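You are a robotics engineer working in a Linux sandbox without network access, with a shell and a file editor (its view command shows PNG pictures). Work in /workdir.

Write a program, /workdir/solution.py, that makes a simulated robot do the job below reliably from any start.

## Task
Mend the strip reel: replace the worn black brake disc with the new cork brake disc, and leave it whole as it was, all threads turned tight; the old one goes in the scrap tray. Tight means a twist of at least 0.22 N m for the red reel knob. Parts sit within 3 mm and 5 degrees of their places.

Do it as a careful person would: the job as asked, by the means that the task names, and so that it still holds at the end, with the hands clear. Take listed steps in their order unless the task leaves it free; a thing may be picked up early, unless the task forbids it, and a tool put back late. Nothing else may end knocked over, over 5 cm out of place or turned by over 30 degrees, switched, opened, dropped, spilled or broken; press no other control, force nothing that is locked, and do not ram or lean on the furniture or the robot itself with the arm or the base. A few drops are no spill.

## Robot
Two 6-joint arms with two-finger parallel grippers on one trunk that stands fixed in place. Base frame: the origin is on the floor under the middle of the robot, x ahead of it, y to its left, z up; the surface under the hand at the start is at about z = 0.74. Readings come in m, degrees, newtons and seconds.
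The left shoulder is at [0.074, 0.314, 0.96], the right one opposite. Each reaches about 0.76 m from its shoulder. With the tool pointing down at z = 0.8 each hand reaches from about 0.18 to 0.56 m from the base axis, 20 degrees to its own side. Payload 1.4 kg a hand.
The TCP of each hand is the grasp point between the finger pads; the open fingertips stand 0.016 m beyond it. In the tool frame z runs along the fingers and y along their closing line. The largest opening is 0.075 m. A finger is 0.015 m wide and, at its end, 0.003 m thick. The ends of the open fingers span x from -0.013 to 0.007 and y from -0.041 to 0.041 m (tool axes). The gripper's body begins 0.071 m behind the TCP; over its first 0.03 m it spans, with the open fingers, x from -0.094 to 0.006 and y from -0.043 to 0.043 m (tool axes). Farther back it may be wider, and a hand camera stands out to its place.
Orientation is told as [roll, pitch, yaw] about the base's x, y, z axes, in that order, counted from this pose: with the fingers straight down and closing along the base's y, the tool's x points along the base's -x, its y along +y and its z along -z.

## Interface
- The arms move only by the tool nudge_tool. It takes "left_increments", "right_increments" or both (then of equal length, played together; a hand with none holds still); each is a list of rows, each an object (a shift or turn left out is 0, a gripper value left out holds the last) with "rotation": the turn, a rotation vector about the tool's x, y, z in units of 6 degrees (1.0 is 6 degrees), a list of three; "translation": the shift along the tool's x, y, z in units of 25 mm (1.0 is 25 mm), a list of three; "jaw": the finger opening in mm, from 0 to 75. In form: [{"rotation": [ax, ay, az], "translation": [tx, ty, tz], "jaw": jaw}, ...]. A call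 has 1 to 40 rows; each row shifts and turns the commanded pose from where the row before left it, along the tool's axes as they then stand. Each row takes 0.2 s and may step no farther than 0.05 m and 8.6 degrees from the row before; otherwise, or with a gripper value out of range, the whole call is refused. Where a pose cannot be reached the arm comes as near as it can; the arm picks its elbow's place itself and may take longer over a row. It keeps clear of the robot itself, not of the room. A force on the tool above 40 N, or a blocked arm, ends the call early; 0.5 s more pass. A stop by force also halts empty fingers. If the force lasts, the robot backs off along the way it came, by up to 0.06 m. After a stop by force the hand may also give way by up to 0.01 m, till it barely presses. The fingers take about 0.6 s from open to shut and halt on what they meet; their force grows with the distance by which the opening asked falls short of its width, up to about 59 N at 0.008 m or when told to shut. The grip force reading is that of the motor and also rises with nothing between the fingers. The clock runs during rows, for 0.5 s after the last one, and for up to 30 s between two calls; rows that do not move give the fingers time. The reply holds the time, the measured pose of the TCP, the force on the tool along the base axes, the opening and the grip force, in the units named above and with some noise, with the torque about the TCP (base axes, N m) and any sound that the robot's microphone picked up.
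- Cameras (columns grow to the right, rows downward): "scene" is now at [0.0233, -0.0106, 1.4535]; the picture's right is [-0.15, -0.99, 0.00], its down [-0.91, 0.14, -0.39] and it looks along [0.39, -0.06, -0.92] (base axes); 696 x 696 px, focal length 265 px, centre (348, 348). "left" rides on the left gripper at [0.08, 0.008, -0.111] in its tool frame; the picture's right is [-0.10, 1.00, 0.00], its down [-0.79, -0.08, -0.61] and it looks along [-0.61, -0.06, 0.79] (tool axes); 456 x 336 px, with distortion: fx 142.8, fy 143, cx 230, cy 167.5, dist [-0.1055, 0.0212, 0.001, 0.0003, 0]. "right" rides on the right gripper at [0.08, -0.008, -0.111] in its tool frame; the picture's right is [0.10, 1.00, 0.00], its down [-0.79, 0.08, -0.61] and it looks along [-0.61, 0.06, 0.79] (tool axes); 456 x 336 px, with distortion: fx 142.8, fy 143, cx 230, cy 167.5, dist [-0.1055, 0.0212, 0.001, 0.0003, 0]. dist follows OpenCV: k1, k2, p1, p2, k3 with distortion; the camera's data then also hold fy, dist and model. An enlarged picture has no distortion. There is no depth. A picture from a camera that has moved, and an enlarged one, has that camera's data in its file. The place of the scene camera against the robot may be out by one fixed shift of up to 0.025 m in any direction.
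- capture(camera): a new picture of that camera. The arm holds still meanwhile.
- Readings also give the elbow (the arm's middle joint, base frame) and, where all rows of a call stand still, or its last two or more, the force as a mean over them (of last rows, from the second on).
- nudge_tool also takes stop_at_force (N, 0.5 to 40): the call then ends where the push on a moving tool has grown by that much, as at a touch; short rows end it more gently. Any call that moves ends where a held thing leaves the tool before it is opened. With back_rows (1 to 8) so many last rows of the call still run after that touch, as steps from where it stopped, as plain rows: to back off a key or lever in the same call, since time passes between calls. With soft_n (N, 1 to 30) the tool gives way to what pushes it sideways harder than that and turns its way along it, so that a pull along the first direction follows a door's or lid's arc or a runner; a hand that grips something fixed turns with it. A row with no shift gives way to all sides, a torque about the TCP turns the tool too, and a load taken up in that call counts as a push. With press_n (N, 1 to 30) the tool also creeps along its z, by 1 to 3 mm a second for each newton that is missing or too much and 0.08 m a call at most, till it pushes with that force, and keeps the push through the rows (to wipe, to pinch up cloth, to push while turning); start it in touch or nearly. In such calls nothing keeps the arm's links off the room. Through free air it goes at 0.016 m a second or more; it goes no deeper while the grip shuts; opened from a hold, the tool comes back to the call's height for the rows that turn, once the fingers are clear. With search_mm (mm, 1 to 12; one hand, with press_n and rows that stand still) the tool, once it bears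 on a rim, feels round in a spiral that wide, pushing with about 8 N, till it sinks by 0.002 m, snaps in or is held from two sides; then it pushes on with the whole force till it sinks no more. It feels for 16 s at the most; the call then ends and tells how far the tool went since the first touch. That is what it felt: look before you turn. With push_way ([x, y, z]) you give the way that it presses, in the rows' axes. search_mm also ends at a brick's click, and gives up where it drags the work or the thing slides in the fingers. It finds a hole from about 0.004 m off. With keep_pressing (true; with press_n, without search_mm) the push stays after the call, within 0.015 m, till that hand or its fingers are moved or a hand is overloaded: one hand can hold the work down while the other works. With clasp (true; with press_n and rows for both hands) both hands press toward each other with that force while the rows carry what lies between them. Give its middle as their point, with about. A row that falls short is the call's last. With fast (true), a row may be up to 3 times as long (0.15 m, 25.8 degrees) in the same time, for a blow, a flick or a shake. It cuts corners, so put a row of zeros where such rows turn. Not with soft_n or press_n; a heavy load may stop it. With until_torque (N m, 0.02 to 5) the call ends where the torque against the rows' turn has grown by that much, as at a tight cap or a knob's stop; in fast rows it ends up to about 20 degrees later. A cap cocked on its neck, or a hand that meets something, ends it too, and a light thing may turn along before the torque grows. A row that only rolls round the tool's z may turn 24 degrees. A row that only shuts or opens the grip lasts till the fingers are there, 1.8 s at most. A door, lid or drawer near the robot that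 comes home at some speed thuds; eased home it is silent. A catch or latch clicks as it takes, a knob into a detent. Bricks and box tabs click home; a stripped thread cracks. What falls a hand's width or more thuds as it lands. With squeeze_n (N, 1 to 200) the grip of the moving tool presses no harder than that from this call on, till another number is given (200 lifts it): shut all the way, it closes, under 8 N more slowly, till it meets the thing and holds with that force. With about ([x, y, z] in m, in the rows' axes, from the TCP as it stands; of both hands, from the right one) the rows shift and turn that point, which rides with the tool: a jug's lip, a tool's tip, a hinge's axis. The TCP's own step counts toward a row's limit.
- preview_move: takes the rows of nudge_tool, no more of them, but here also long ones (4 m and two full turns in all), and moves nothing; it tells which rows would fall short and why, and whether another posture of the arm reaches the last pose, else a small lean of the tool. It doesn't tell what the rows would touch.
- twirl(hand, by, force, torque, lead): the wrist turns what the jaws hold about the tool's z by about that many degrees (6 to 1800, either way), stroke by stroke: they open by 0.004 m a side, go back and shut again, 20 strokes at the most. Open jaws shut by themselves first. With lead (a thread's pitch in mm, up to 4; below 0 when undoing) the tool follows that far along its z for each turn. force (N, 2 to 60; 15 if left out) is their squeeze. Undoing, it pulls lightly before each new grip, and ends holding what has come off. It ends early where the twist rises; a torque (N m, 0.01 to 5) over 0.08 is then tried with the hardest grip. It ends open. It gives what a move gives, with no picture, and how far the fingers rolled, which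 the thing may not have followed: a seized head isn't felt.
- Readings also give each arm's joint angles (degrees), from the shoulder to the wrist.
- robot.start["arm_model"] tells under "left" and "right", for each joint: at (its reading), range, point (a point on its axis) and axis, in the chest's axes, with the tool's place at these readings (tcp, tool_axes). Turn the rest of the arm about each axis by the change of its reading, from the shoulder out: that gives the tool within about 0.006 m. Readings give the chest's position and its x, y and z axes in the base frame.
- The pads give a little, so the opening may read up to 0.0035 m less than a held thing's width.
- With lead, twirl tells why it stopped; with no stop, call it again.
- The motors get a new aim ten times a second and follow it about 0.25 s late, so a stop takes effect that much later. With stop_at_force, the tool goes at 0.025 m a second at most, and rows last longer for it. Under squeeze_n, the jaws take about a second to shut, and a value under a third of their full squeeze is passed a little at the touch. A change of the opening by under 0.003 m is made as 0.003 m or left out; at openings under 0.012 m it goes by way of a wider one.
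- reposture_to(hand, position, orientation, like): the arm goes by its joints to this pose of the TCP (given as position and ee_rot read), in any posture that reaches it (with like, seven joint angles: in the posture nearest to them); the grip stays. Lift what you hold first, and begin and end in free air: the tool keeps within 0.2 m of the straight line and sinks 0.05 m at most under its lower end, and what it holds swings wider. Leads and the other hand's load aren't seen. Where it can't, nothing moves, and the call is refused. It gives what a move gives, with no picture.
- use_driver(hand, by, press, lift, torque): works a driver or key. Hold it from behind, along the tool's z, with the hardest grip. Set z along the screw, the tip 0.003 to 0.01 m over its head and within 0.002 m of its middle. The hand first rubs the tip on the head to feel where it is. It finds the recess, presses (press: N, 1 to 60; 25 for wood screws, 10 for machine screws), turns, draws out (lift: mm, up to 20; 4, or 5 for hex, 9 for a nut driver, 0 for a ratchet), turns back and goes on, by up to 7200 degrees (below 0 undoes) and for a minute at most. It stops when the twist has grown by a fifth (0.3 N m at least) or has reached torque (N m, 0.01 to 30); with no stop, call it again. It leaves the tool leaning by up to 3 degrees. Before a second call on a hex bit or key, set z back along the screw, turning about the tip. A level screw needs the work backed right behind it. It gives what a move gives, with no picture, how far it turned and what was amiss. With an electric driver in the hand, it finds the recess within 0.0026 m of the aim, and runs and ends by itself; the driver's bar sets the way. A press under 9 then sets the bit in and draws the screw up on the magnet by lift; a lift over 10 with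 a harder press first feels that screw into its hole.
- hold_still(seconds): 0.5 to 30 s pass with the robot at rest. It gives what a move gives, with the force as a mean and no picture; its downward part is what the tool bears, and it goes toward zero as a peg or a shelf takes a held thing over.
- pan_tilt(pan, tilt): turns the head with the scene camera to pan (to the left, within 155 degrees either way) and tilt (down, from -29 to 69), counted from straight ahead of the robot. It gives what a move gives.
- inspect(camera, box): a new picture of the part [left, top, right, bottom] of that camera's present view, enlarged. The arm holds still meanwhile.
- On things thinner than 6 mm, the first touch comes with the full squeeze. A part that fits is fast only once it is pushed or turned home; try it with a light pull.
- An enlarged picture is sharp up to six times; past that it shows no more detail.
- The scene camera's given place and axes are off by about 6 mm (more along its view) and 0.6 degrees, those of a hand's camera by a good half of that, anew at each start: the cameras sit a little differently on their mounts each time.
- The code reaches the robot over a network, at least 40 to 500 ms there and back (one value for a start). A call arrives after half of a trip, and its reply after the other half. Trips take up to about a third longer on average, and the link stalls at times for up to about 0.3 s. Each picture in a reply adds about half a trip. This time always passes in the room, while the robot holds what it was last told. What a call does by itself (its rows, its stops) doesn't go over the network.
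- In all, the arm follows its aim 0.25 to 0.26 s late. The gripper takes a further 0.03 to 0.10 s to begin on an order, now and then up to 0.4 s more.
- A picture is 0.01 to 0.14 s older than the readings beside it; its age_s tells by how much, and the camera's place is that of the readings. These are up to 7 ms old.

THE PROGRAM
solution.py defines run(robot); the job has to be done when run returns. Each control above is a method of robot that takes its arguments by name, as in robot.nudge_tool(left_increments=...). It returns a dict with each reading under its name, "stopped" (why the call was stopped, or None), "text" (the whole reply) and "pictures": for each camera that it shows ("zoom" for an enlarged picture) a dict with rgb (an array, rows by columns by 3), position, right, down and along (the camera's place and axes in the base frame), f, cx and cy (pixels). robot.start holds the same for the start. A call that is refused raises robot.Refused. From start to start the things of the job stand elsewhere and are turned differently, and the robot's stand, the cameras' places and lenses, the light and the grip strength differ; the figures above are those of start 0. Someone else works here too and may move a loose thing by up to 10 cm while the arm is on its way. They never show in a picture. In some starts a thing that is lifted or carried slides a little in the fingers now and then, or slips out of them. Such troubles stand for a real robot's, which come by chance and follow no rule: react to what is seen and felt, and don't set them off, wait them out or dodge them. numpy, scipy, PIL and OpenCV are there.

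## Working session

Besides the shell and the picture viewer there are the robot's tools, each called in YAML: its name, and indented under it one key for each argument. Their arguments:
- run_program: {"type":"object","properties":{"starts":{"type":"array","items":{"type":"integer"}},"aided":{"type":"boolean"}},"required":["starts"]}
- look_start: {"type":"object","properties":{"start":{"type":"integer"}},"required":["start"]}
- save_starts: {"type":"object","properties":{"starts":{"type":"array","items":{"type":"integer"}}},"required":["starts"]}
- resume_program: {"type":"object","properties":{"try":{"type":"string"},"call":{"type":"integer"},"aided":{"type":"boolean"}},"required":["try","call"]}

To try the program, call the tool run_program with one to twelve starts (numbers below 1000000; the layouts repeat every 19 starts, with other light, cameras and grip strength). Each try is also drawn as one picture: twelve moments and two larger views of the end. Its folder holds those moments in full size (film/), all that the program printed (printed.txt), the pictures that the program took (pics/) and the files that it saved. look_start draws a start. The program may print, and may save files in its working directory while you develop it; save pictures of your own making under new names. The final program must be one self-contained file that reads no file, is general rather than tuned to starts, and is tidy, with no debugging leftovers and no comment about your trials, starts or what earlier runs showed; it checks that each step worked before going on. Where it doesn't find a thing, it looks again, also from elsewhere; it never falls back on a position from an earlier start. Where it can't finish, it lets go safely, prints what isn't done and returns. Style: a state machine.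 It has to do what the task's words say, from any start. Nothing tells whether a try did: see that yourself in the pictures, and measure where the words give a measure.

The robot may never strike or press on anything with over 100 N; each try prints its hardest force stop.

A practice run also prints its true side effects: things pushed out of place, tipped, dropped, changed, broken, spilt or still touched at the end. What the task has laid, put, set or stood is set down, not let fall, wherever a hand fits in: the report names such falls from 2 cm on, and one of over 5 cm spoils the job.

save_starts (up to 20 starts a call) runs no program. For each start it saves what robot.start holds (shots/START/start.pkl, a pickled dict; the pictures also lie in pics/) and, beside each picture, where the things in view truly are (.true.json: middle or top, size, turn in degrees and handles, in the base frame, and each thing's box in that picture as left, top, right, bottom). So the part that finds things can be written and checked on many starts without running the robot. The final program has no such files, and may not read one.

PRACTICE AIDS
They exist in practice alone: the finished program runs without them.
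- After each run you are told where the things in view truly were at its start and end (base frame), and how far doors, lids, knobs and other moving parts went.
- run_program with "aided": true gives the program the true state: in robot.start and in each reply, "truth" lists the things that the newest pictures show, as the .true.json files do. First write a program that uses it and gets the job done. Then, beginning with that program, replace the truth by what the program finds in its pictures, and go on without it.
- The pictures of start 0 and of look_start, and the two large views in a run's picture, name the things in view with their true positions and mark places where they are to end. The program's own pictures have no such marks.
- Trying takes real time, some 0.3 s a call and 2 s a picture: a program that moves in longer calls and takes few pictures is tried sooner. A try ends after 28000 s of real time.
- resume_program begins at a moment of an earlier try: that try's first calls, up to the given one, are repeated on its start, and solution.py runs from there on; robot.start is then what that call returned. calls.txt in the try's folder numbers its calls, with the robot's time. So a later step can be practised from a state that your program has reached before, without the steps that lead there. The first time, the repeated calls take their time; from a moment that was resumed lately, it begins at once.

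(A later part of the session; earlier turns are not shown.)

```bash
cd /workdir/dev; cat vis.py; cat shapes.py
```

```text
from contextlib import suppress
from functools import partial

import cv2
import numpy as np
from scipy.ndimage import gaussian_filter1d
from scipy.spatial.transform import Rotation

MM = 1e-3
UP = np.array([0.0, 0.0, 1.0])
DOWN = np.diag([-1.0, 1.0, -1.0])


def unit(v):
    return v / np.linalg.norm(v, axis=-1, keepdims=True)


def rot(vector):
    return Rotation.from_rotvec(vector).as_matrix()


def spin(degrees):
    return rot(UP * np.radians(degrees))


def swing(a, b):
    """The smallest rotation that takes direction a to direction b."""
    axis = np.cross(a, b)
    sine = np.linalg.norm(axis)
    return np.eye(3) if sine < 1e-9 else rot(axis / sine * np.arctan2(sine, a @ b))


def angle(a, b):
    return np.degrees(np.arctan2(np.linalg.norm(np.cross(a, b)), a @ b))


def ring(centre, radius, count=16):
    a = np.linspace(0, 2 * np.pi, count, endpoint=False)
    return centre + radius * np.c_[np.cos(a), np.sin(a), 0 * a]


class Pose:
    def __init__(self, p, R=None):
        self.p = np.array(p, float)
        self.R = np.eye(3) if R is None else np.array(R, float)

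    def __matmul__(self, other):
        return Pose(self.p + self.R @ other.p, self.R @ other.R)

    def inv(self):
        return Pose(-self.R.T @ self.p, self.R.T)

    def apply(self, points):
        return np.asarray(points) @ self.R.T + self.p

    def shifted(self, by):
        return Pose(self.p + by, self.R)

    @property
    def axis(self):
        return self.R[:, 2]


class View:
    """An undistorted picture with its camera."""

    def __init__(self, picture, gains=1.0):
        self.rgb = (picture["rgb"] * gains).astype(np.float32)
        axes = np.array([picture["right"], picture["down"], picture["along"]]).T
        self.camera = Pose(picture["position"], Rotation.from_matrix(axes).as_matrix())
        self.f = picture["f"]
        self.centre = np.array([picture["cx"], picture["cy"]]) - 0.5
        self.free = np.ones(self.rgb.shape[:2], np.uint8)
        self.maps = {}

    def project(self, points):
        q = (points - self.camera.p) @ self.camera.R
        return q[..., :2] / np.maximum(q[..., 2:], 1e-3) * self.f + self.centre

    def rays(self, uv):
        q = (np.asarray(uv, float) - self.centre) / self.f
        return np.concatenate([q, np.ones_like(q[..., :1])], -1) @ self.camera.R.T

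    def on_plane(self, uv, z):
        rays = self.rays(uv)
        return self.camera.p + rays * (z - self.camera.p[2]) / rays[..., 2:]

    def scale(self, point):
        """Pixels to a metre at this point."""
        return self.f / max((point - self.camera.p) @ self.camera.axis, 0.02)

    def shows(self, uv, margin=3):
        h, w = self.free.shape
        ij = np.rint(uv).astype(int)
        inside = (ij >= margin).all(-1) & (ij[..., 0] < w - margin) & (ij[..., 1] < h - margin)
        return inside & (self.free[np.clip(ij[..., 1], 0, h - 1), np.clip(ij[..., 0], 0, w - 1)] > 0)

    def map(self, name):
        """A colour measure that is high on one kind of surface, whatever the light."""
        if name not in self.maps:
            r, g, b = cv2.split(cv2.GaussianBlur(self.rgb, (0, 0), 0.7))
            total = r + g + b + 25
            self.maps[name] = {
                "warm": lambda: 4.0 * (r - g) / total,
                "yellow": lambda: 3.0 * (np.minimum(r, g) - b) / total,
                "dark": lambda: -np.log(np.maximum(r, g) + 12),
                "black": lambda: -0.6 * np.log(np.maximum(r, g) + 12) - 2.5 * (abs(r - g) + np.maximum(g - b, 0)) / total,
                "light": lambda: np.log(r + 12),
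            }[name]()
        return self.maps[name]

    def cover(self, points):
        """Mask what lies behind these points."""
        hull = cv2.convexHull(np.rint(self.project(points)).clip(-1e4, 1e4).astype(np.int32))
        cv2.fillConvexPoly(self.free, hull, 0)

    def from_above(self, centre, span, z, cell):
        """The points of a level square, their colours, and which of them are in sight."""
        steps = np.arange(-span, span + cell / 2, cell)
        grid = np.stack(np.meshgrid(centre[0] + steps, centre[1] + steps, [z], indexing="ij"), -1)[:, :, 0]
        uv = self.project(grid)
        blur = max(0.7, 0.4 * cell * self.scale(np.r_[centre[:2], z]))
        return grid, sample(cv2.GaussianBlur(self.rgb, (0, 0), blur), uv), self.shows(uv, 1)


def white_balance(rgb):
    """Gains that give the bench in this picture its usual colour."""
    r, g, b = cv2.split(cv2.GaussianBlur(rgb, (0, 0), 2).astype(float))
    bench = (g > 1.5 * r) & (b > 0.75 * g) & (b < 1.3 * g) & (g > 45)
    if bench.mean() < 0.01:
        return np.ones(3)
    return np.array([0.5 / np.median(r[bench] / g[bench]), 1.0, 1 / np.median(b[bench] / g[bench])])


def painted(rgb, paint):
    """Which of these colours are of that kind."""
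    red, blue = (rgb[..., 0] + 2) / (rgb[..., 1] + 4), (rgb[..., 2] + 4) / (rgb[..., 1] + 4)
    low, high, palest, bluest = {"bench": (0.25, 0.68, 0.8, 1.22), "floor": (0.0, 0.8, 1.22, 9.0),
                                 "red": (1.9, 99.0, 0.6, 9.0), "yellow": (0.95, 1.6, 0.0, 0.62),
                                 "tan": (1.08, 1.9, 0.3, 0.82), "brass": (0.98, 1.9, 0.0, 0.85),
                                 "grey": (0.76, 1.9, 0.8, 1.4)}[paint]
    return (red > low) & (red < high) & (blue > palest) & (blue < bluest)


def sample(image, uv):
    uv = uv.astype(np.float32)
    flat = uv.reshape(uv.shape[0], -1, 2)
    out = cv2.remap(image, flat[..., 0], flat[..., 1], cv2.INTER_LINEAR, borderMode=cv2.BORDER_REPLICATE)
    return out.reshape(uv.shape[:-1] + image.shape[2:])


class Shape:
    """The edges of an upright part, in mm, with the origin in the middle of its foot; rough is how far they stray."""

    def __init__(self, rough=0.0):
        self.edges, self.solids, self.rough = [], [], rough

    def rim(self, colour, r, z, half=0, hole=False):
        """A circle: all of it, the half towards the camera (1) or the other half (-1)."""
        def points(eye):
            out = ring(0, 1, int(np.clip(3 * r, 40, 160)))
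            out = out[half * (out @ eye - r) >= 0]
            return out * r + UP * z, np.cross(UP, out), -out if hole else out
        self.edges.append((colour, points))
        return self

    def end(self, colour, r, z):
        """The part of a cylinder's outline that its end at this distance from its middle makes."""
        def points(eye):
            out = ring(0, 1, 40)
            out = out[(out @ eye > r) != (eye[2] / z > 1)]
            return out * r + UP * z, np.cross(UP, out), out + UP * np.sign(z)
        self.edges.append((colour, points))
        return self

    def laid(self, r):
        """This cylinder, given round its middle, as it lies on its side along x."""
        lying = Pose(UP * r, rot([0, np.pi / 2, 0]))

        def points(eye, make):
            where, along, out = make(lying.inv().apply(eye))
            return lying.apply(where), along @ lying.R.T, out @ lying.R.T
        self.edges = [(colour, partial(points, make=make)) for colour, make in self.edges]
        return self

    def wall(self, colour, r, z0, z1):
        def points(eye):
            far = np.hypot(*eye[:2])
            a = np.arctan2(eye[1], eye[0]) + np.array([-1, 1]) * np.arccos(min(r / far, 1))
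            z = np.arange(z0 + 1, z1 - 0.9, 2.0) if far > 1.3 * r else np.zeros(0)
            out = np.repeat(np.c_[np.cos(a), np.sin(a), 0 * a], len(z), 0)
            return out * r + np.outer(np.tile(z, 2), UP), 0 * out + UP, out
        self.edges.append((colour, points))
        return self

    def bar(self, colour, a, b, out, thickness=0.0):
        """A straight edge: its foot where its side faces the camera, else its top."""
        a, b = np.array(a, float), np.array(b, float)
        count = max(2, int(np.linalg.norm(b - a) / 3))
        p = a + np.outer((np.arange(count) + 0.5) / count, b - a)
        self.edges.append((colour, lambda eye: (p + UP * thickness * ((eye - a) @ out < 0), 0 * p + unit(b - a), 0 * p + out)))
        return self

    def solid(self, r, z0, z1):
        self.solids.append((r, z0, z1))
        return self

    def drum(self, colour, r, z0, z1):
        """The outline of a cylinder."""
        return self.rim(colour, r, z1, -1).rim(colour, r, z0, 1).wall(colour, r, z0, z1).solid(r, z0, z1)

    def hides(self, points, eye):
        hidden = np.zeros(len(points), bool)
        ray = eye - points
        nearest = -(points[:, :2] * ray[:, :2]).sum(1) / (ray[:, :2] ** 2).sum(1)
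        for r, z0, z1 in self.solids:
            t0, t1 = (np.maximum((z - points[:, 2]) / ray[:, 2], 0) for z in (z0, z1))
            across = points[:, :2] + np.clip(nearest, t0, t1)[:, None] * ray[:, :2]
            hidden |= (t1 > 0.004) & (np.linalg.norm(across, axis=1) < r - 0.3)
        return hidden

    def outline(self, view, pose):
        """The edge points in sight, with their normals in the picture and their colour measures."""
        eye = pose.inv().apply(view.camera.p) / MM
        found = [make(eye) for _, make in self.edges]
        points, along, out = (np.concatenate(x) for x in zip(*found))
        edge = np.repeat(np.arange(len(found)), [len(x[0]) for x in found])
        uv, ahead, aside = (view.project(pose.apply(p * MM)) for p in (points, points + 0.1 * along, points + 0.1 * out))
        normal = unit((ahead - uv)[:, ::-1] * [1, -1] + 1e-12)
        normal *= np.sign((normal * (aside - uv)).sum(1))[:, None]
        keep = view.shows(uv) & ~self.hides(points, eye)
        return points[keep] * MM, uv[keep], normal[keep], edge[keep]


def find_edges(view, shape, uv, normal, edge, reach):
    """How far along each normal the expected change of colour lies, and how strong it is."""
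    t = np.arange(-np.ceil(reach) - 3, np.ceil(reach) + 3.1, 0.5)
    side = normal[:, ::-1] * [1, -1]
    grid = (uv[:, None, None] + t[:, None, None] * normal[:, None, None]
            + np.array([-1.2, 0, 1.2])[:, None] * side[:, None, None])
    colours = np.array([c for c, _ in shape.edges])[edge]
    profile = np.zeros(grid.shape[:2], np.float32)
    for colour in set(colours):
        profile[colours == colour] = sample(view.map(colour), grid[colours == colour]).mean(2)
    fall = -8 * gaussian_filter1d(profile, 1.6, axis=1, order=1)
    best = np.argmax(np.minimum(fall, 0.6 + 0.1 * fall) * np.exp(-0.5 * (t / reach) ** 2) * (abs(t) <= reach), 1)
    rows = np.arange(len(uv))
    strength = fall[rows, best]
    rgb = sample(view.rgb, grid).mean(2)
    change = np.linalg.norm(gaussian_filter1d(rgb, 1.6, axis=1, order=1), axis=2)
    peak = np.argmax(change * (abs(t - t[best][:, None]) <= 1.6), 1).clip(1, len(t) - 2)
    a, b, c = (change[rows, peak + k] for k in (-1, 0, 1))
    strength[(b < a) | (b < c)] = 0
    return t[peak] + 0.25 * (a - c) / np.minimum(a - 2 * b + c, -1e-6), strength


def nudged(pose, x):
    return Pose(pose.p + x[:3] * MM, rot(np.radians(x[3:])) @ pose.R)


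def refine(view, shape, pose, loose=(30, 30, 30, 5, 5, 0), prior=None, reaches=(3, 2, 1.2, 0.8, 0.6)):
    """Fit a shape to the picture's edges; loose tells how far (mm, degrees) it may be from the prior."""
    prior = prior or pose
    stiff = 1 / np.maximum(loose, 1e-3)
    x = np.r_[(pose.p - prior.p) / MM, np.degrees(Rotation.from_matrix(pose.R @ prior.R.T).as_rotvec())]
    share = 0.0
    rough = shape.rough * MM * view.scale(pose.p)
    for reach in reaches:
        pose = nudged(prior, x)
        points, uv, normal, edge = shape.outline(view, pose)
        if len(points) < 12:
            return pose, 0.0
        reach = max(2.0, 2 * rough, reach * MM * view.scale(pose.p))
        offset, strength = find_edges(view, shape, uv, normal, edge, reach)
        seen = (normal * uv).sum(1) + offset
        trust = np.clip((strength - 0.06) / 0.15, 0, 1)

        def misses(y):
            return (normal * view.project(nudged(prior, y).apply(points))).sum(1) - seen

        for width in (0.6, 0.35, 0.22, 0.22):
            miss = misses(x)
            slope = np.stack([(misses(x + 0.01 * e) - miss) / 0.01 for e in np.eye(6)], 1)
            weight = trust / (1 + (miss / max(0.5, 1.5 * rough, width * reach)) ** 2) ** 2
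            x = x - np.linalg.solve(slope.T @ (slope * weight[:, None]) + np.diag(stiff ** 2),
                                    slope.T @ (weight * miss) + stiff ** 2 * x)
        share = np.mean((abs(misses(x)) < max(1.3, rough)) & (trust > 0.3))
    return nudged(prior, x), share


def search(view, shape, pose, span, depth, turns=(0,)):
    """The place within span (across) and depth (up or down) at which the shape's outline shows best."""
    pixels = view.scale(pose.p)
    step = max(span / 22, 1.5 / pixels)
    blur = max(1.0, 0.6 * step * pixels)
    across = np.arange(-span, span + step / 2, step)
    sight = unit(view.camera.p - pose.p)
    shifts = np.stack(np.meshgrid(across, across, [0.0]), -1).reshape(-1, 3)
    slopes = {}
    for colour in {c for c, _ in shape.edges}:
        image = cv2.GaussianBlur(view.map(colour), (0, 0), blur)
        slopes[colour] = np.dstack([cv2.Sobel(image, -1, 1, 0), cv2.Sobel(image, -1, 0, 1)]) * (blur * 2.5 / 8)
    best = (-1.0, pose)
    for turn in turns:
        for lift in np.linspace(-depth, depth, 2 * int(depth / 0.004) + 1):
            start = Pose(pose.p + sight * lift / sight[2], pose.R @ spin(turn))
            points, _, normal, edge = shape.outline(Unbounded(view), start)
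            pick = np.linspace(0, len(points) - 1, min(len(points), 110)).astype(int)
            uv = view.project(start.apply(points[pick]) + shifts[:, None])
            colours = np.array([c for c, _ in shape.edges])[edge[pick]]
            match = np.zeros(uv.shape[:2])
            for colour in set(colours):
                own = colours == colour
                slope = sample(slopes[colour], uv[:, own])
                size = np.linalg.norm(slope, axis=2) + 1e-6
                facing = np.maximum(-(slope * normal[pick][own]).sum(2) / size, 0)
                match[:, own] = facing ** 6 * size / (size + 0.25)
            shown = view.shows(uv)
            score = (match * shown).sum(1) / np.maximum(shown.sum(1), 0.6 * len(pick))
            if score.max() > best[0]:
                best = (score.max(), start.shifted(shifts[score.argmax()]))
    return best[1]


class Unbounded:
    """A view's camera without the picture's borders."""

    def __init__(self, view):
        self.camera, self.project = view.camera, view.project

    def shows(self, uv):
        return np.ones(uv.shape[:-1], bool)
from core import *
#---

def disc_shape(top, foot, face):
    return (Shape().rim(top, 27, 10.4, -1).rim(foot, 27, 0.8, 1).rim(face, 27, 10.7, 1)
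            .rim(face, 6.75, 9.8, hole=True))


def flange_shape():
    return Shape().rim("warm", 70, 2.3, -1).rim("warm", 70, 0.4, 1)


def reel_shape():
    return flange_shape().rim("dark", 15, 23.2, -1).solid(15, 0, 24.5)


def base_shape():
    return Shape().rim("warm", 55, 9, -1).rim("light", 55, 9.5, 1).solid(27, 9, 47)


def keeper_shape():
    shape = Shape().rim("black", 23, 22.8, -1).rim("black", 23, 3.2, 1).solid(23, 0, 22.8)
    for k in range(6):
        turn = spin(60 * k)
        for a, b, out in (((27, 6.6), (67, 6.6), (0, 1)), ((27, -6.6), (67, -6.6), (0, -1)), ((68, -5), (68, 5), (1, 0))):
            shape.bar("black", turn @ (*a, 0), turn @ (*b, 0), turn @ (*out, 0), 3.2)
    return shape


def spring_shape():
    return Shape().drum("yellow", 11.5, 0.4, 19.6).rim("light", 11.5, 19.6, 1).rim("light", 6.8, 19.6, hole=True)


def knob_shape():
    return Shape(rough=0.9).rim("warm", 17.7, 19.5, -1).rim("warm", 18.2, 0.5, 1).wall("warm", 18.1, 0, 20).solid(17, 0, 19.5)


def lying_shape(r, half, rough=0.0):
    return Shape(rough).wall("warm", r, -half, half).end("warm", r, -half).end("warm", r, half).laid(r)


def share(mask, shown, kernel, least):
    """Round each cell, the share of the kernel's cells in sight that the mask holds."""
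    kernel = kernel.astype(np.float32) / kernel.sum()
    found, total = (cv2.filter2D(m.astype(np.float32), -1, kernel, borderType=cv2.BORDER_CONSTANT)
                    for m in (mask & shown, shown))
    return found / np.maximum(total, least)


def square(half, cell):
    steps = np.arange(-int(half / cell), int(half / cell) + 1) * cell
    return np.stack(np.meshgrid(steps, steps, [0.0], indexing="ij"), -1)[:, :, 0]


class Part:
    """A part of the reel: its looks and measures (given in mm), and where it is now.

    It is gripped round its core, with the fingertips clear above its foot; seat is the height of that foot over
    the bench when the part is on the spindle. If it lies on its side, the x of its pose runs from foot to top.
    """

    def __init__(self, name, shapes, paint, radius, core, height, seat, clear, symmetry=0, shows_tilt=True,
                 lying=None, capped=False):
        self.name, self.shapes, self.paint, self.symmetry, self.shows_tilt = name, shapes, paint, symmetry, shows_tilt
        self.radius, self.core, self.height, self.clear = np.array([radius, core, height, clear]) * MM
        self.seat = TABLE + seat * MM
        self.blob, self.face = (self.radius, 0.005) if paint == "brass" else (self.core, self.height)
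        self.opening = min(WIDE, 2 * core + 18)
        self.lying, self.capped, self.lies = lying, capped, False
        self.pose = self.place = self.yaw = None

    def hull(self, pose, margin=0.0):
        return pose.apply(np.r_[ring(0 * UP, self.radius + margin), ring(UP * self.height, self.core + margin)])

    def distance(self, points):
        return np.linalg.norm((points - self.pose.p)[..., :2], axis=-1) - self.radius

    def grip(self, lean):
        """Its pose in a tool that takes it with this lean."""
        R = upright(0 * UP, 0, lean).R
        lowest = (np.array([TIP, (-13, 0, 16)]) @ R.T)[:, 2].min()
        pads = R @ (np.clip(0.3 * lean, -6, 2), 0, 10)
        return Pose([-pads[0] * MM, 0, self.clear - lowest * MM], R).inv()

    def match(self, view, shape, guess, span, depth, tilt, turns):
        """The pose within span of the guess at which this shape fits best, and the share of its edges that show."""
        pose = search(view, shape, guess, span, depth, turns)
        loose = (20, 20, 2 * depth / MM, tilt, tilt, 5 if len(turns) > 1 else 0)
        pose, matched = refine(view, shape, pose, loose, Pose(guess.p, pose.R))
        if shape is self.lying:
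            return pose, matched
        uv = view.project(pose.apply(ring(UP * self.face, 0.8 * self.blob, 40)))
        colours = sample(view.rgb, uv[:, None])[view.shows(uv), 0]
        return pose, matched if len(colours) >= 8 and painted(colours, self.paint).mean() > 0.35 else 0.0

    def fit(self, view, guess, span, depth=0.004, tilt=3.0):
        """Its pose in this picture, if it stands within span of the guess."""
        turns = np.arange(0, self.symmetry, 5) - self.symmetry / 2 if self.symmetry else (0,)
        for shape in self.shapes:
            pose, matched = self.match(view, shape, guess, span, depth, tilt * self.shows_tilt, turns)
            if matched > 0.55:
                return pose
        return None

    def fit_resting(self, view, guess, span, depth=0.004, tilt=3.0):
        """Its pose on the bench, be it standing or on its side."""
        if not self.lying:
            return self.fit(view, guess, span, depth, tilt)
        pose, matched = self.match(view, self.shapes[0], guess, span, depth, tilt * self.shows_tilt, (0,))
        laid, laid_matched = self.match(view, self.lying, guess, span, depth, 0, np.arange(-90, 90, 15))
        if max(matched, laid_matched - 0.05) <= 0.55:
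            return None
        self.lies = laid_matched - 0.05 > matched
        if not self.lies:
            return pose
        towards = unit(laid.inv().apply(view.camera.p))[0]
        if self.capped and abs(towards) > 0.2:
            middle, around = (sample(view.map("warm"), view.project(laid.apply(
                ring(0, r)[:, ::-1] + [np.sign(towards) * self.height / 2, 0, self.core]))[:, None]) for r in (0.002, 0.01))
            if (np.median(middle) > np.median(around) + 0.15) == (towards > 0):
                return Pose(laid.p, laid.R @ spin(180))
        return laid

    def find(self, view, guess, span, allowed, **options):
        """Its pose, from the patches of its colour and size within span of the guess."""
        cell = max(self.blob / 7, 0.002)
        grid, rgb, shown = view.from_above(guess.p, span + self.radius, guess.p[2] + self.face / 2, cell)
        far = np.linalg.norm(square(self.radius + 0.018, cell), axis=2)
        around = (far > self.radius + 0.006) & (far < self.radius + 0.018)
        coloured = painted(rgb, self.paint)
        score = share(coloured, shown, far < self.blob, 0.7) - share(coloured, shown, around, 0.5)
        score *= (score > 0.25) * allowed(grid) * (1 + 2 * share(painted(rgb, "bench"), shown, around, 0.5))
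        for _ in range(4):
            best = np.unravel_index(score.argmax(), score.shape)
            if score[best] <= 0:
                break
            pose = self.fit_resting(view, Pose([*grid[best][:2], guess.p[2]], guess.R), 0.015, **options)
            if pose:
                return pose
            score[np.linalg.norm(grid - grid[best], axis=2) < self.radius + 0.01] = 0
        return None


class Post:
    """An upright cylinder that the hands keep clear of."""

    def __init__(self, foot, radius, height):
        self.pose, self.radius, self.height = Pose(foot), radius, height

    distance = Part.distance


class Tray:
    name, height, floor, radius = "scrap tray", 0.025, TABLE + 0.004, 0.082
    HALF = np.array([0.065, 0.05])

    def __init__(self):
        self.pose, self.place = None, "bench"

    def hull(self, pose, margin=0.0):
        x, y = self.HALF + margin
        return pose.apply([(i, j, z) for i in (-x, x) for j in (-y, y) for z in (0, self.height)])

    def distance(self, points, pose=None):
        """How far these points lie outside its rim; negative inside."""
        over = abs((pose or self.pose).inv().apply(points)[..., :2]) - self.HALF
        return np.linalg.norm(np.maximum(over, 0), axis=-1) + np.minimum(over.max(-1), 0)

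    def find(self, view, guess, span, allowed, **_):
        """Its pose, as that of a steel-grey oblong with the bench all round it."""
        cell = 0.002 if span < 0.15 else 0.004
        grid, rgb, shown = view.from_above(guess.p, span + self.radius, TABLE + self.height, cell)
        grey, bench = painted(rgb, "grey"), painted(rgb, "bench")
        usable = allowed(grid) & (apart(grid, guess.p) < span)
        best = (0.6, None)
        for yaw in range(0, 180, 4):
            out = self.distance(square(0.1, cell), Pose(0 * UP, spin(yaw)))
            score = (share(~bench, shown, (out < 0) & (out > -0.012), 0.5) - share(grey, shown, (out > 0) & (out < 0.012), 0.4))
            score *= usable & (share(grey, shown, out < 0, 0.4) > 0.6) & (share(bench, shown, (out > 0.005) & (out < 0.03), 0.4) > 0.5)
            if score.max() > best[0]:
                best = (score.max(), Pose([*grid.reshape(-1, 3)[score.argmax(), :2], TABLE], spin(yaw)))
        return best[1]


class Bench:
    """What the head camera tells of the bench around the things of the job."""

    CELL = 0.005

    def __init__(self, view, hulls):
        self.grid, rgb, shown = view.from_above(np.array([0.4, 0.0]), 0.8, TABLE, self.CELL)
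        for hull in hulls:
            view.cover(hull)
        behind = shown & ~view.shows(view.project(self.grid), 1)
        other = cv2.medianBlur((~(painted(rgb, "bench") & shown | behind)).astype(np.uint8), 3)
        tall = cv2.medianBlur((other & ~painted(rgb, "floor") & shown & (self.grid[..., 0] > 0.27)).astype(np.uint8), 7)
        self.maps = {name: cv2.distanceTransform(1 - mask, cv2.DIST_L2, 5) * self.CELL
                     for name, mask in (("other", other), ("tall", tall))}

    def distance(self, kind, points):
        """How far these points lie from what is not bench ("other"), or from what may stand on it ("tall")."""
        cells = np.rint((points - self.grid[0, 0])[..., :2] / self.CELL).astype(int).clip(0, len(self.grid) - 1)
        return self.maps[kind][cells[..., 0], cells[..., 1]]
```

```bash
cd /workdir/dev; sed -n 305,372p job.py; cat rec.py | head -120; cat x4.py; cat scan.py; cat tr.sh
```

```text
    def check(self):
        """See that the tight knob sits on its seat, and draw the hands clear."""
        self.knob.pose = at_height(self.knob.pose, self.knob.seat)
        self.sight_seated(self.knob, np.mean(self.stroke()))
        for hand in self.hands:
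            hand.stow()
        print("Done: the cork disc is in, the knob is tight and the worn disc lies in the tray.")
        return None

    def seek(self):
        """Look for a thing that is not where it should be: on the spindle, then on the bench."""
        part = self.part
        last = standing(part.pose, TABLE)
        level = {self.worn: 0, **{other: i for i, other in enumerate(self.wanted)}}.get(part)
        if level == len(self.stack) and apart(last.p, self.spindle) < 0.06:
            for high in (0.0, 0.008):
                if self.shows_on_spindle(part, part.seat + high, np.mean(self.stroke())):
                    part.place, self.askew = "spindle", high > 0
                    self.stack.append(part)
                    if part is self.knob:
                        self.turns = high / PITCH
                    return self.choose
        for view in self.views_round(last.p):
            for span in (0.15, 0.5):
                seen = part.find(view, last, span, self.vacant(part), depth=0.008, tilt=1.0)
                if seen:
                    scrapped = part is self.worn and self.tray.distance(seen.p) < -0.02
                    part.pose, part.place = standing(seen, TABLE), "tray" if scrapped else "bench"
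                    return self.choose
        print(f"The {part.name} is nowhere in sight.")
        return self.give_up

    def recover(self):
        """Take stock after a step that did not work."""
        self.troubles += 1
        if self.troubles > MOST_TROUBLES:
            return self.give_up
        for hand in self.hands:
            if hand.held and not self.holds(hand, hand.held):
                hand.held.pose, hand.held.place = hand.pose @ hand.grip, "lost"
                hand.held = None
                hand.set_jaw(WIDE)
            elif not hand.held and hand.read("grip_force") > 4:
                hand.set_jaw(min(hand.width + 18, WIDE))
        return self.choose

    def give_up(self):
        """Set down what is held, draw the hands clear and tell what is not done."""
        for hand in self.hands:
            with suppress(Trouble, ValueError):
                if hand.held:
                    self.part = hand.held
                    self.park()
            with suppress(Trouble, ValueError):
                if hand.held:
                    hand.lower(at_height(hand.goal, TABLE), 5)
                hand.set_jaw(WIDE)
                hand.stow()
        undone = [f"the {part.name} is not on the spindle" for part in self.wanted if part not in self.stack]
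        if self.worn.place != "tray":
            undone.append(f"the {self.worn.name} is not in the tray")
        undone.append("the last check is not made" if self.tight else "the knob is not turned tight")
        print(f"Not done: {'; '.join(undone)}.")
        return None

    # Planning

    def set_spindle(self, point):
#---
import pickle as _pk, time as _time
np.set_printoptions(precision=1,suppress=True,linewidth=200)
_LOG=[]; _VIEWS=[]; _OUT=[]; _SNAP={}; _TRUE={}
def note(*a): _OUT.append(' '.join(str(x) for x in a))
def extra(r):
    return ' | '.join(l for l in r['text'].split('\n') if not l.startswith(('left_','right_','chest','head','clock','left joints','right joints')))
_call=Link.__call__
def _rec(self,control,**a):
    r=_call(self,control,**a); _LOG.append((control,a,{k:v for k,v in r.items() if k!='pictures'}))
    for t in r.get('truth',[]):
        if 'centre' in t: _TRUE[t['name']]=(len(_LOG),t)
    if control=='nudge_tool':
        s='left' if 'left_increments' in a else 'right'; rows=a[s+'_increments']
        h=[h for h in _JOB[0].hands if h.side==s][0]
        odd={k:v for k,v in r.items() if not k.startswith(('left_','right_','chest','head','clock','text','pictures','stopped','truth','left joints','right joints'))}
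        note('   #%d t%.0f %s n%d'%(len(_LOG),r['clock'],s[0],len(rows)),{k:v for k,v in a.items() if 'incr' not in k} or '','p',h.pose.p/MM,'yaw %.1f'%heading(h.pose.R),'F',r[s+'_contact_force'],'Tz',r[s+'_wrist_torque'][2],'w %.1f'%h.width,r[s+'_grip_force'],(r['stopped'] or '')[:150],odd or '')
    return r
Link.__call__=_rec
_zoom=Link.zoom
def _z(self,camera,uv):
    v=_zoom(self,camera,uv); v.name=camera; v.n=len(_LOG); v.fits=[]; _VIEWS.append(v); return v
Link.zoom=_z
def _tr(name):
    n,t=_TRUE.get(name,(0,None))
    return None if n!=len(_LOG) else (np.array(t['centre'])-[0,0,t['size'][2]/2],t['yaw'],t['tilt'])
_fit=Part.fit
def _f(self,view,guess,span,*a,**k):
    p=_fit(self,view,guess,span,*a,**k); t=_tr(self.name)
    view.fits.append((self.name,None if p is None else (p.p,p.R),(guess.p,guess.R)))
    note('   fit v%d'%(len(_VIEWS)-1),self.name.split()[-1],'NONE' if p is None else '%s d %s tilt %s yaw %.0f'%(p.p/MM,(p.p-guess.p)/MM,np.degrees(p.axis[:2]),heading(p.R)),'true %s %s %s'%(t[0]/MM,t[1],t[2]) if t else '')
    return p
Part.fit=_f
_fr=Part.fit_resting
def _f2(self,view,guess,span,*a,**k):
    p=_fr(self,view,guess,span,*a,**k)
    if self.lying:
        view.fits.append((self.name,None if p is None else (p.p,p.R),(guess.p,guess.R)))
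        note('   fit v%d'%(len(_VIEWS)-1),self.name.split()[-1],'NONE' if p is None else '%s d %s tilt %s yaw %.0f'%(p.p/MM,(p.p-guess.p)/MM,np.degrees(p.axis[:2]),heading(p.R)),'LIES'*int(self.lies))
    return p
Part.fit_resting=_f2
_ss=Job.sight_spindle
def _s(self,*a,**k):
    p=_ss(self,*a,**k); note('   spindle v%d'%(len(_VIEWS)-1),None if p is None else (p-self.spindle)/MM); return p
Job.sight_spindle=_s
_ff=Hand.find_fingertips
def _g(self):
    ok=_ff(self); note('   tips',self.side,ok,(self.mount.p-self.given_mount.p)/MM); return ok
Hand.find_fingertips=_g
STATES='survey line_up unscrew take_off pick_up park scrap put_on start_thread screw_down tighten check seek recover give_up stand_up'.split()
def _snap(job):
    idx=lambda p: None if p is None else job.parts.index(p)
    P=lambda p: None if p is None else (p.p,p.R)
    return dict(hands=[dict(aim=P(h.aim),mount=P(h.mount),given_mount=P(h.given_mount),grip=P(h.grip),error=h.error,ready=h.ready,held=idx(h.held),sightings=[(P(a),b,P(c),d,e) for a,b,c,d,e in h.sightings]) for h in job.hands],
        parts=[(P(p.pose),p.place) for p in job.parts],more=[(p.yaw,p.lies) for p in job.parts],tray=P(job.tray.pose),stack=[idx(p) for p in job.stack],part=idx(job.part),spots={idx(k):v for k,v in job.spots.items()},
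        worker=job.worker and job.worker.side,plain={k:v for k,v in job.__dict__.items() if isinstance(v,(bool,int,float,np.ndarray))})
def _restore(job,d,start,bench):
    P=lambda p: None if p is None else Pose(*p); part=lambda i: None if i is None else job.parts[i]
    for h,e in zip(job.hands,d['hands']):
        h.aim,h.mount,h.given_mount,h.grip=(P(e[k]) for k in('aim','mount','given_mount','grip')); h.error=e['error']; h.ready=e['ready']; h.held=part(e['held']); h.sightings=[(P(a),b,P(c),d_,e_) for a,b,c,d_,e_ in e['sightings']]
    for p,(a,b) in zip(job.parts,d['parts']): p.pose,p.place=P(a),b
    for p,(a,b) in zip(job.parts,d.get('more',[])): p.yaw,p.lies=a,b
    job.tray.pose=P(d['tray']); job.stack=[part(i) for i in d['stack']]; job.part=part(d['part']); job.spots={part(k):v for k,v in d['spots'].items()}
    job.worker=[h for h in job.hands if h.side==d['worker']][0]; job.__dict__.update(d['plain'])
    job.bench=Bench.__new__(Bench); job.bench.__dict__.update(bench)
def _wrap(name):
    f=getattr(Job,name)
    def g(self):
        if name not in('survey','line_up'): _SNAP[len(_LOG)]=(name,_snap(self))
        note('== %s %s call %d t%.0f'%(name,self.part.name.split()[-1] if self.part else '',len(_LOG),self.link.readings['clock']))
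        try: return f(self)
        except Trouble as e: note('!! %s'%e); raise
    g.__name__=name; setattr(Job,name,g)
for _n in STATES:
    if hasattr(Job,_n): _wrap(_n)
_JOB=[]; RESUME=globals().get('RESUME')
def _save(start):
    out=[]
    for v in _VIEWS:
        out.append(dict(name=v.name,n=v.n,jpg=cv2.imencode('.jpg',v.rgb.clip(0,255).astype(np.uint8),[cv2.IMWRITE_JPEG_QUALITY,97,cv2.IMWRITE_JPEG_SAMPLING_FACTOR,cv2.IMWRITE_JPEG_SAMPLING_FACTOR_444])[1],cam=(v.camera.p,v.camera.R),f=v.f,centre=v.centre,free=np.packbits(v.free),
                        tool=(v.tool.p,v.tool.R) if hasattr(v,'tool') else None,read=(v.read.p,v.read.R) if hasattr(v,'read') else None,fits=v.fits))
    _pk.dump((_LOG,out),open('log.pkl','wb')); open('trace.txt','w').write('\n'.join(_OUT)+'\n')
    b=_JOB[0].bench
    _pk.dump((_SNAP,start,b and b.__dict__),open('snap.pkl','wb'))
def run(robot):
    if RESUME:
        import base64,zlib
        (name,d),start,bench=_pk.loads(zlib.decompress(base64.b64decode(RESUME)))
        now=robot.start
        class Shim:
            Refused=robot.Refused
            def __getattr__(s,k): return getattr(robot,k)
        shim=Shim(); shim.start=start; job=Job(shim); job.link.readings.update(now); _restore(job,d,start,bench)
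        first=getattr(job,name); job.survey=first
    else:
        job=Job(robot); start=dict(robot.start)
    _JOB.append(job)
    if 'experiment' in globals(): job.run=lambda: experiment(job)
    try: job.run()
    finally:
        _save(start); print('calls',len(_LOG),'t %.0f'%job.link.readings['clock'],'cpu %.0f'%_time.process_time())
def experiment(job):
    align=job.align; n=[0]
    def off(tool):
        place=align(tool); h=job.worker; n[0]+=1; a=n[0]*2.0
        place=place.shifted(np.array([np.cos(a),np.sin(a),0])*(0.0075 if n[0]<6 else 0.005)); note('OFFSET'); h.settle(place@h.grip.inv(),within=.0007); return place
    job.align=off
    state=job.choose
    while state:
        try: state=state()
        except Trouble as e: print(e); state=job.recover
# scan.py PREFIX... : odd events in traces
import sys,os,re,numpy as np
for run in sorted(os.listdir('../runs')):
    if not run.startswith(tuple(sys.argv[1:])) or not os.path.exists(f'../runs/{run}/trace.txt'): continue
    state='';w=75;grip=0;out=[]
    for l in open(f'../runs/{run}/trace.txt'):
        if l.startswith('=='): state=' '.join(l.split()[1:3])
        m=re.search(r'#(\d+).* w ([\d.]+) ([\d.]+) (.*)',l)
        if m:
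            call=m[1]; w=float(m[2]); grip=float(m[3]); rest=re.sub(r'\{"(left|right) joints allow[^}]*\}','',m[4]).strip()
            if rest and 'force on the tool changed by as much' not in rest and 'the torque grew by' not in rest: out.append(f'#{call} {state}: {rest[:150]}')
            if 'search_mm' in l: out.append(f'#{call} {state}: SEARCH')
        m=re.search(r'fit v(\d+) (\w+) \[.*?\] d \[(.*?)\] tilt \[(.*?)\]',l)
        if m and grip>8 and m[2]!='knob':
            d=np.array(m[3].split(),float); t=np.array(m[4].split(),float)
            if np.linalg.norm(d)>2.5 or np.linalg.norm(t)>3: out.append(f'#{call} {state} v{m[1]} held d {d} tilt {t}')
        elif m and state.startswith('pick_up') and np.linalg.norm(np.array(m[3].split(),float))>14: out.append(f'#{call} {state} v{m[1]} d {m[3]}')
        if 'NONE' in l and (grip>8 or 'knob' not in l): out.append(f'#{call} {state} {" ".join(l.split()[:4])}')
        if l.startswith('!!'): out.append(f'#{call} {state} {l.strip()}')
        if 'tips' in l and 'False' in l: out.append(l.strip())
    seen=[]; [seen.append(o) for o in out if o not in seen]
    if seen: print(run,' | '.join(seen[:int(os.environ.get("N",8))]))
#!/bin/bash
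# tr.sh RUN FROM_PATTERN NLINES
sed -n "/$2/,\$p" /workdir/runs/$1/trace.txt | head -${3:-40} | sed -e 's/ *{"\(left\|right\) joints allow[^}]*}//' -e 's/stopped in row \([0-9]*\) ([a-z ]*): /STOP\1 /' -e 's/the force on the tool changed by as much as was asked.*/force/' -e "s/{'stop_at_force': \([0-9]*\)}/sf\1/" -e 's/  */ /g' | cut -c1-${4:-170}
```

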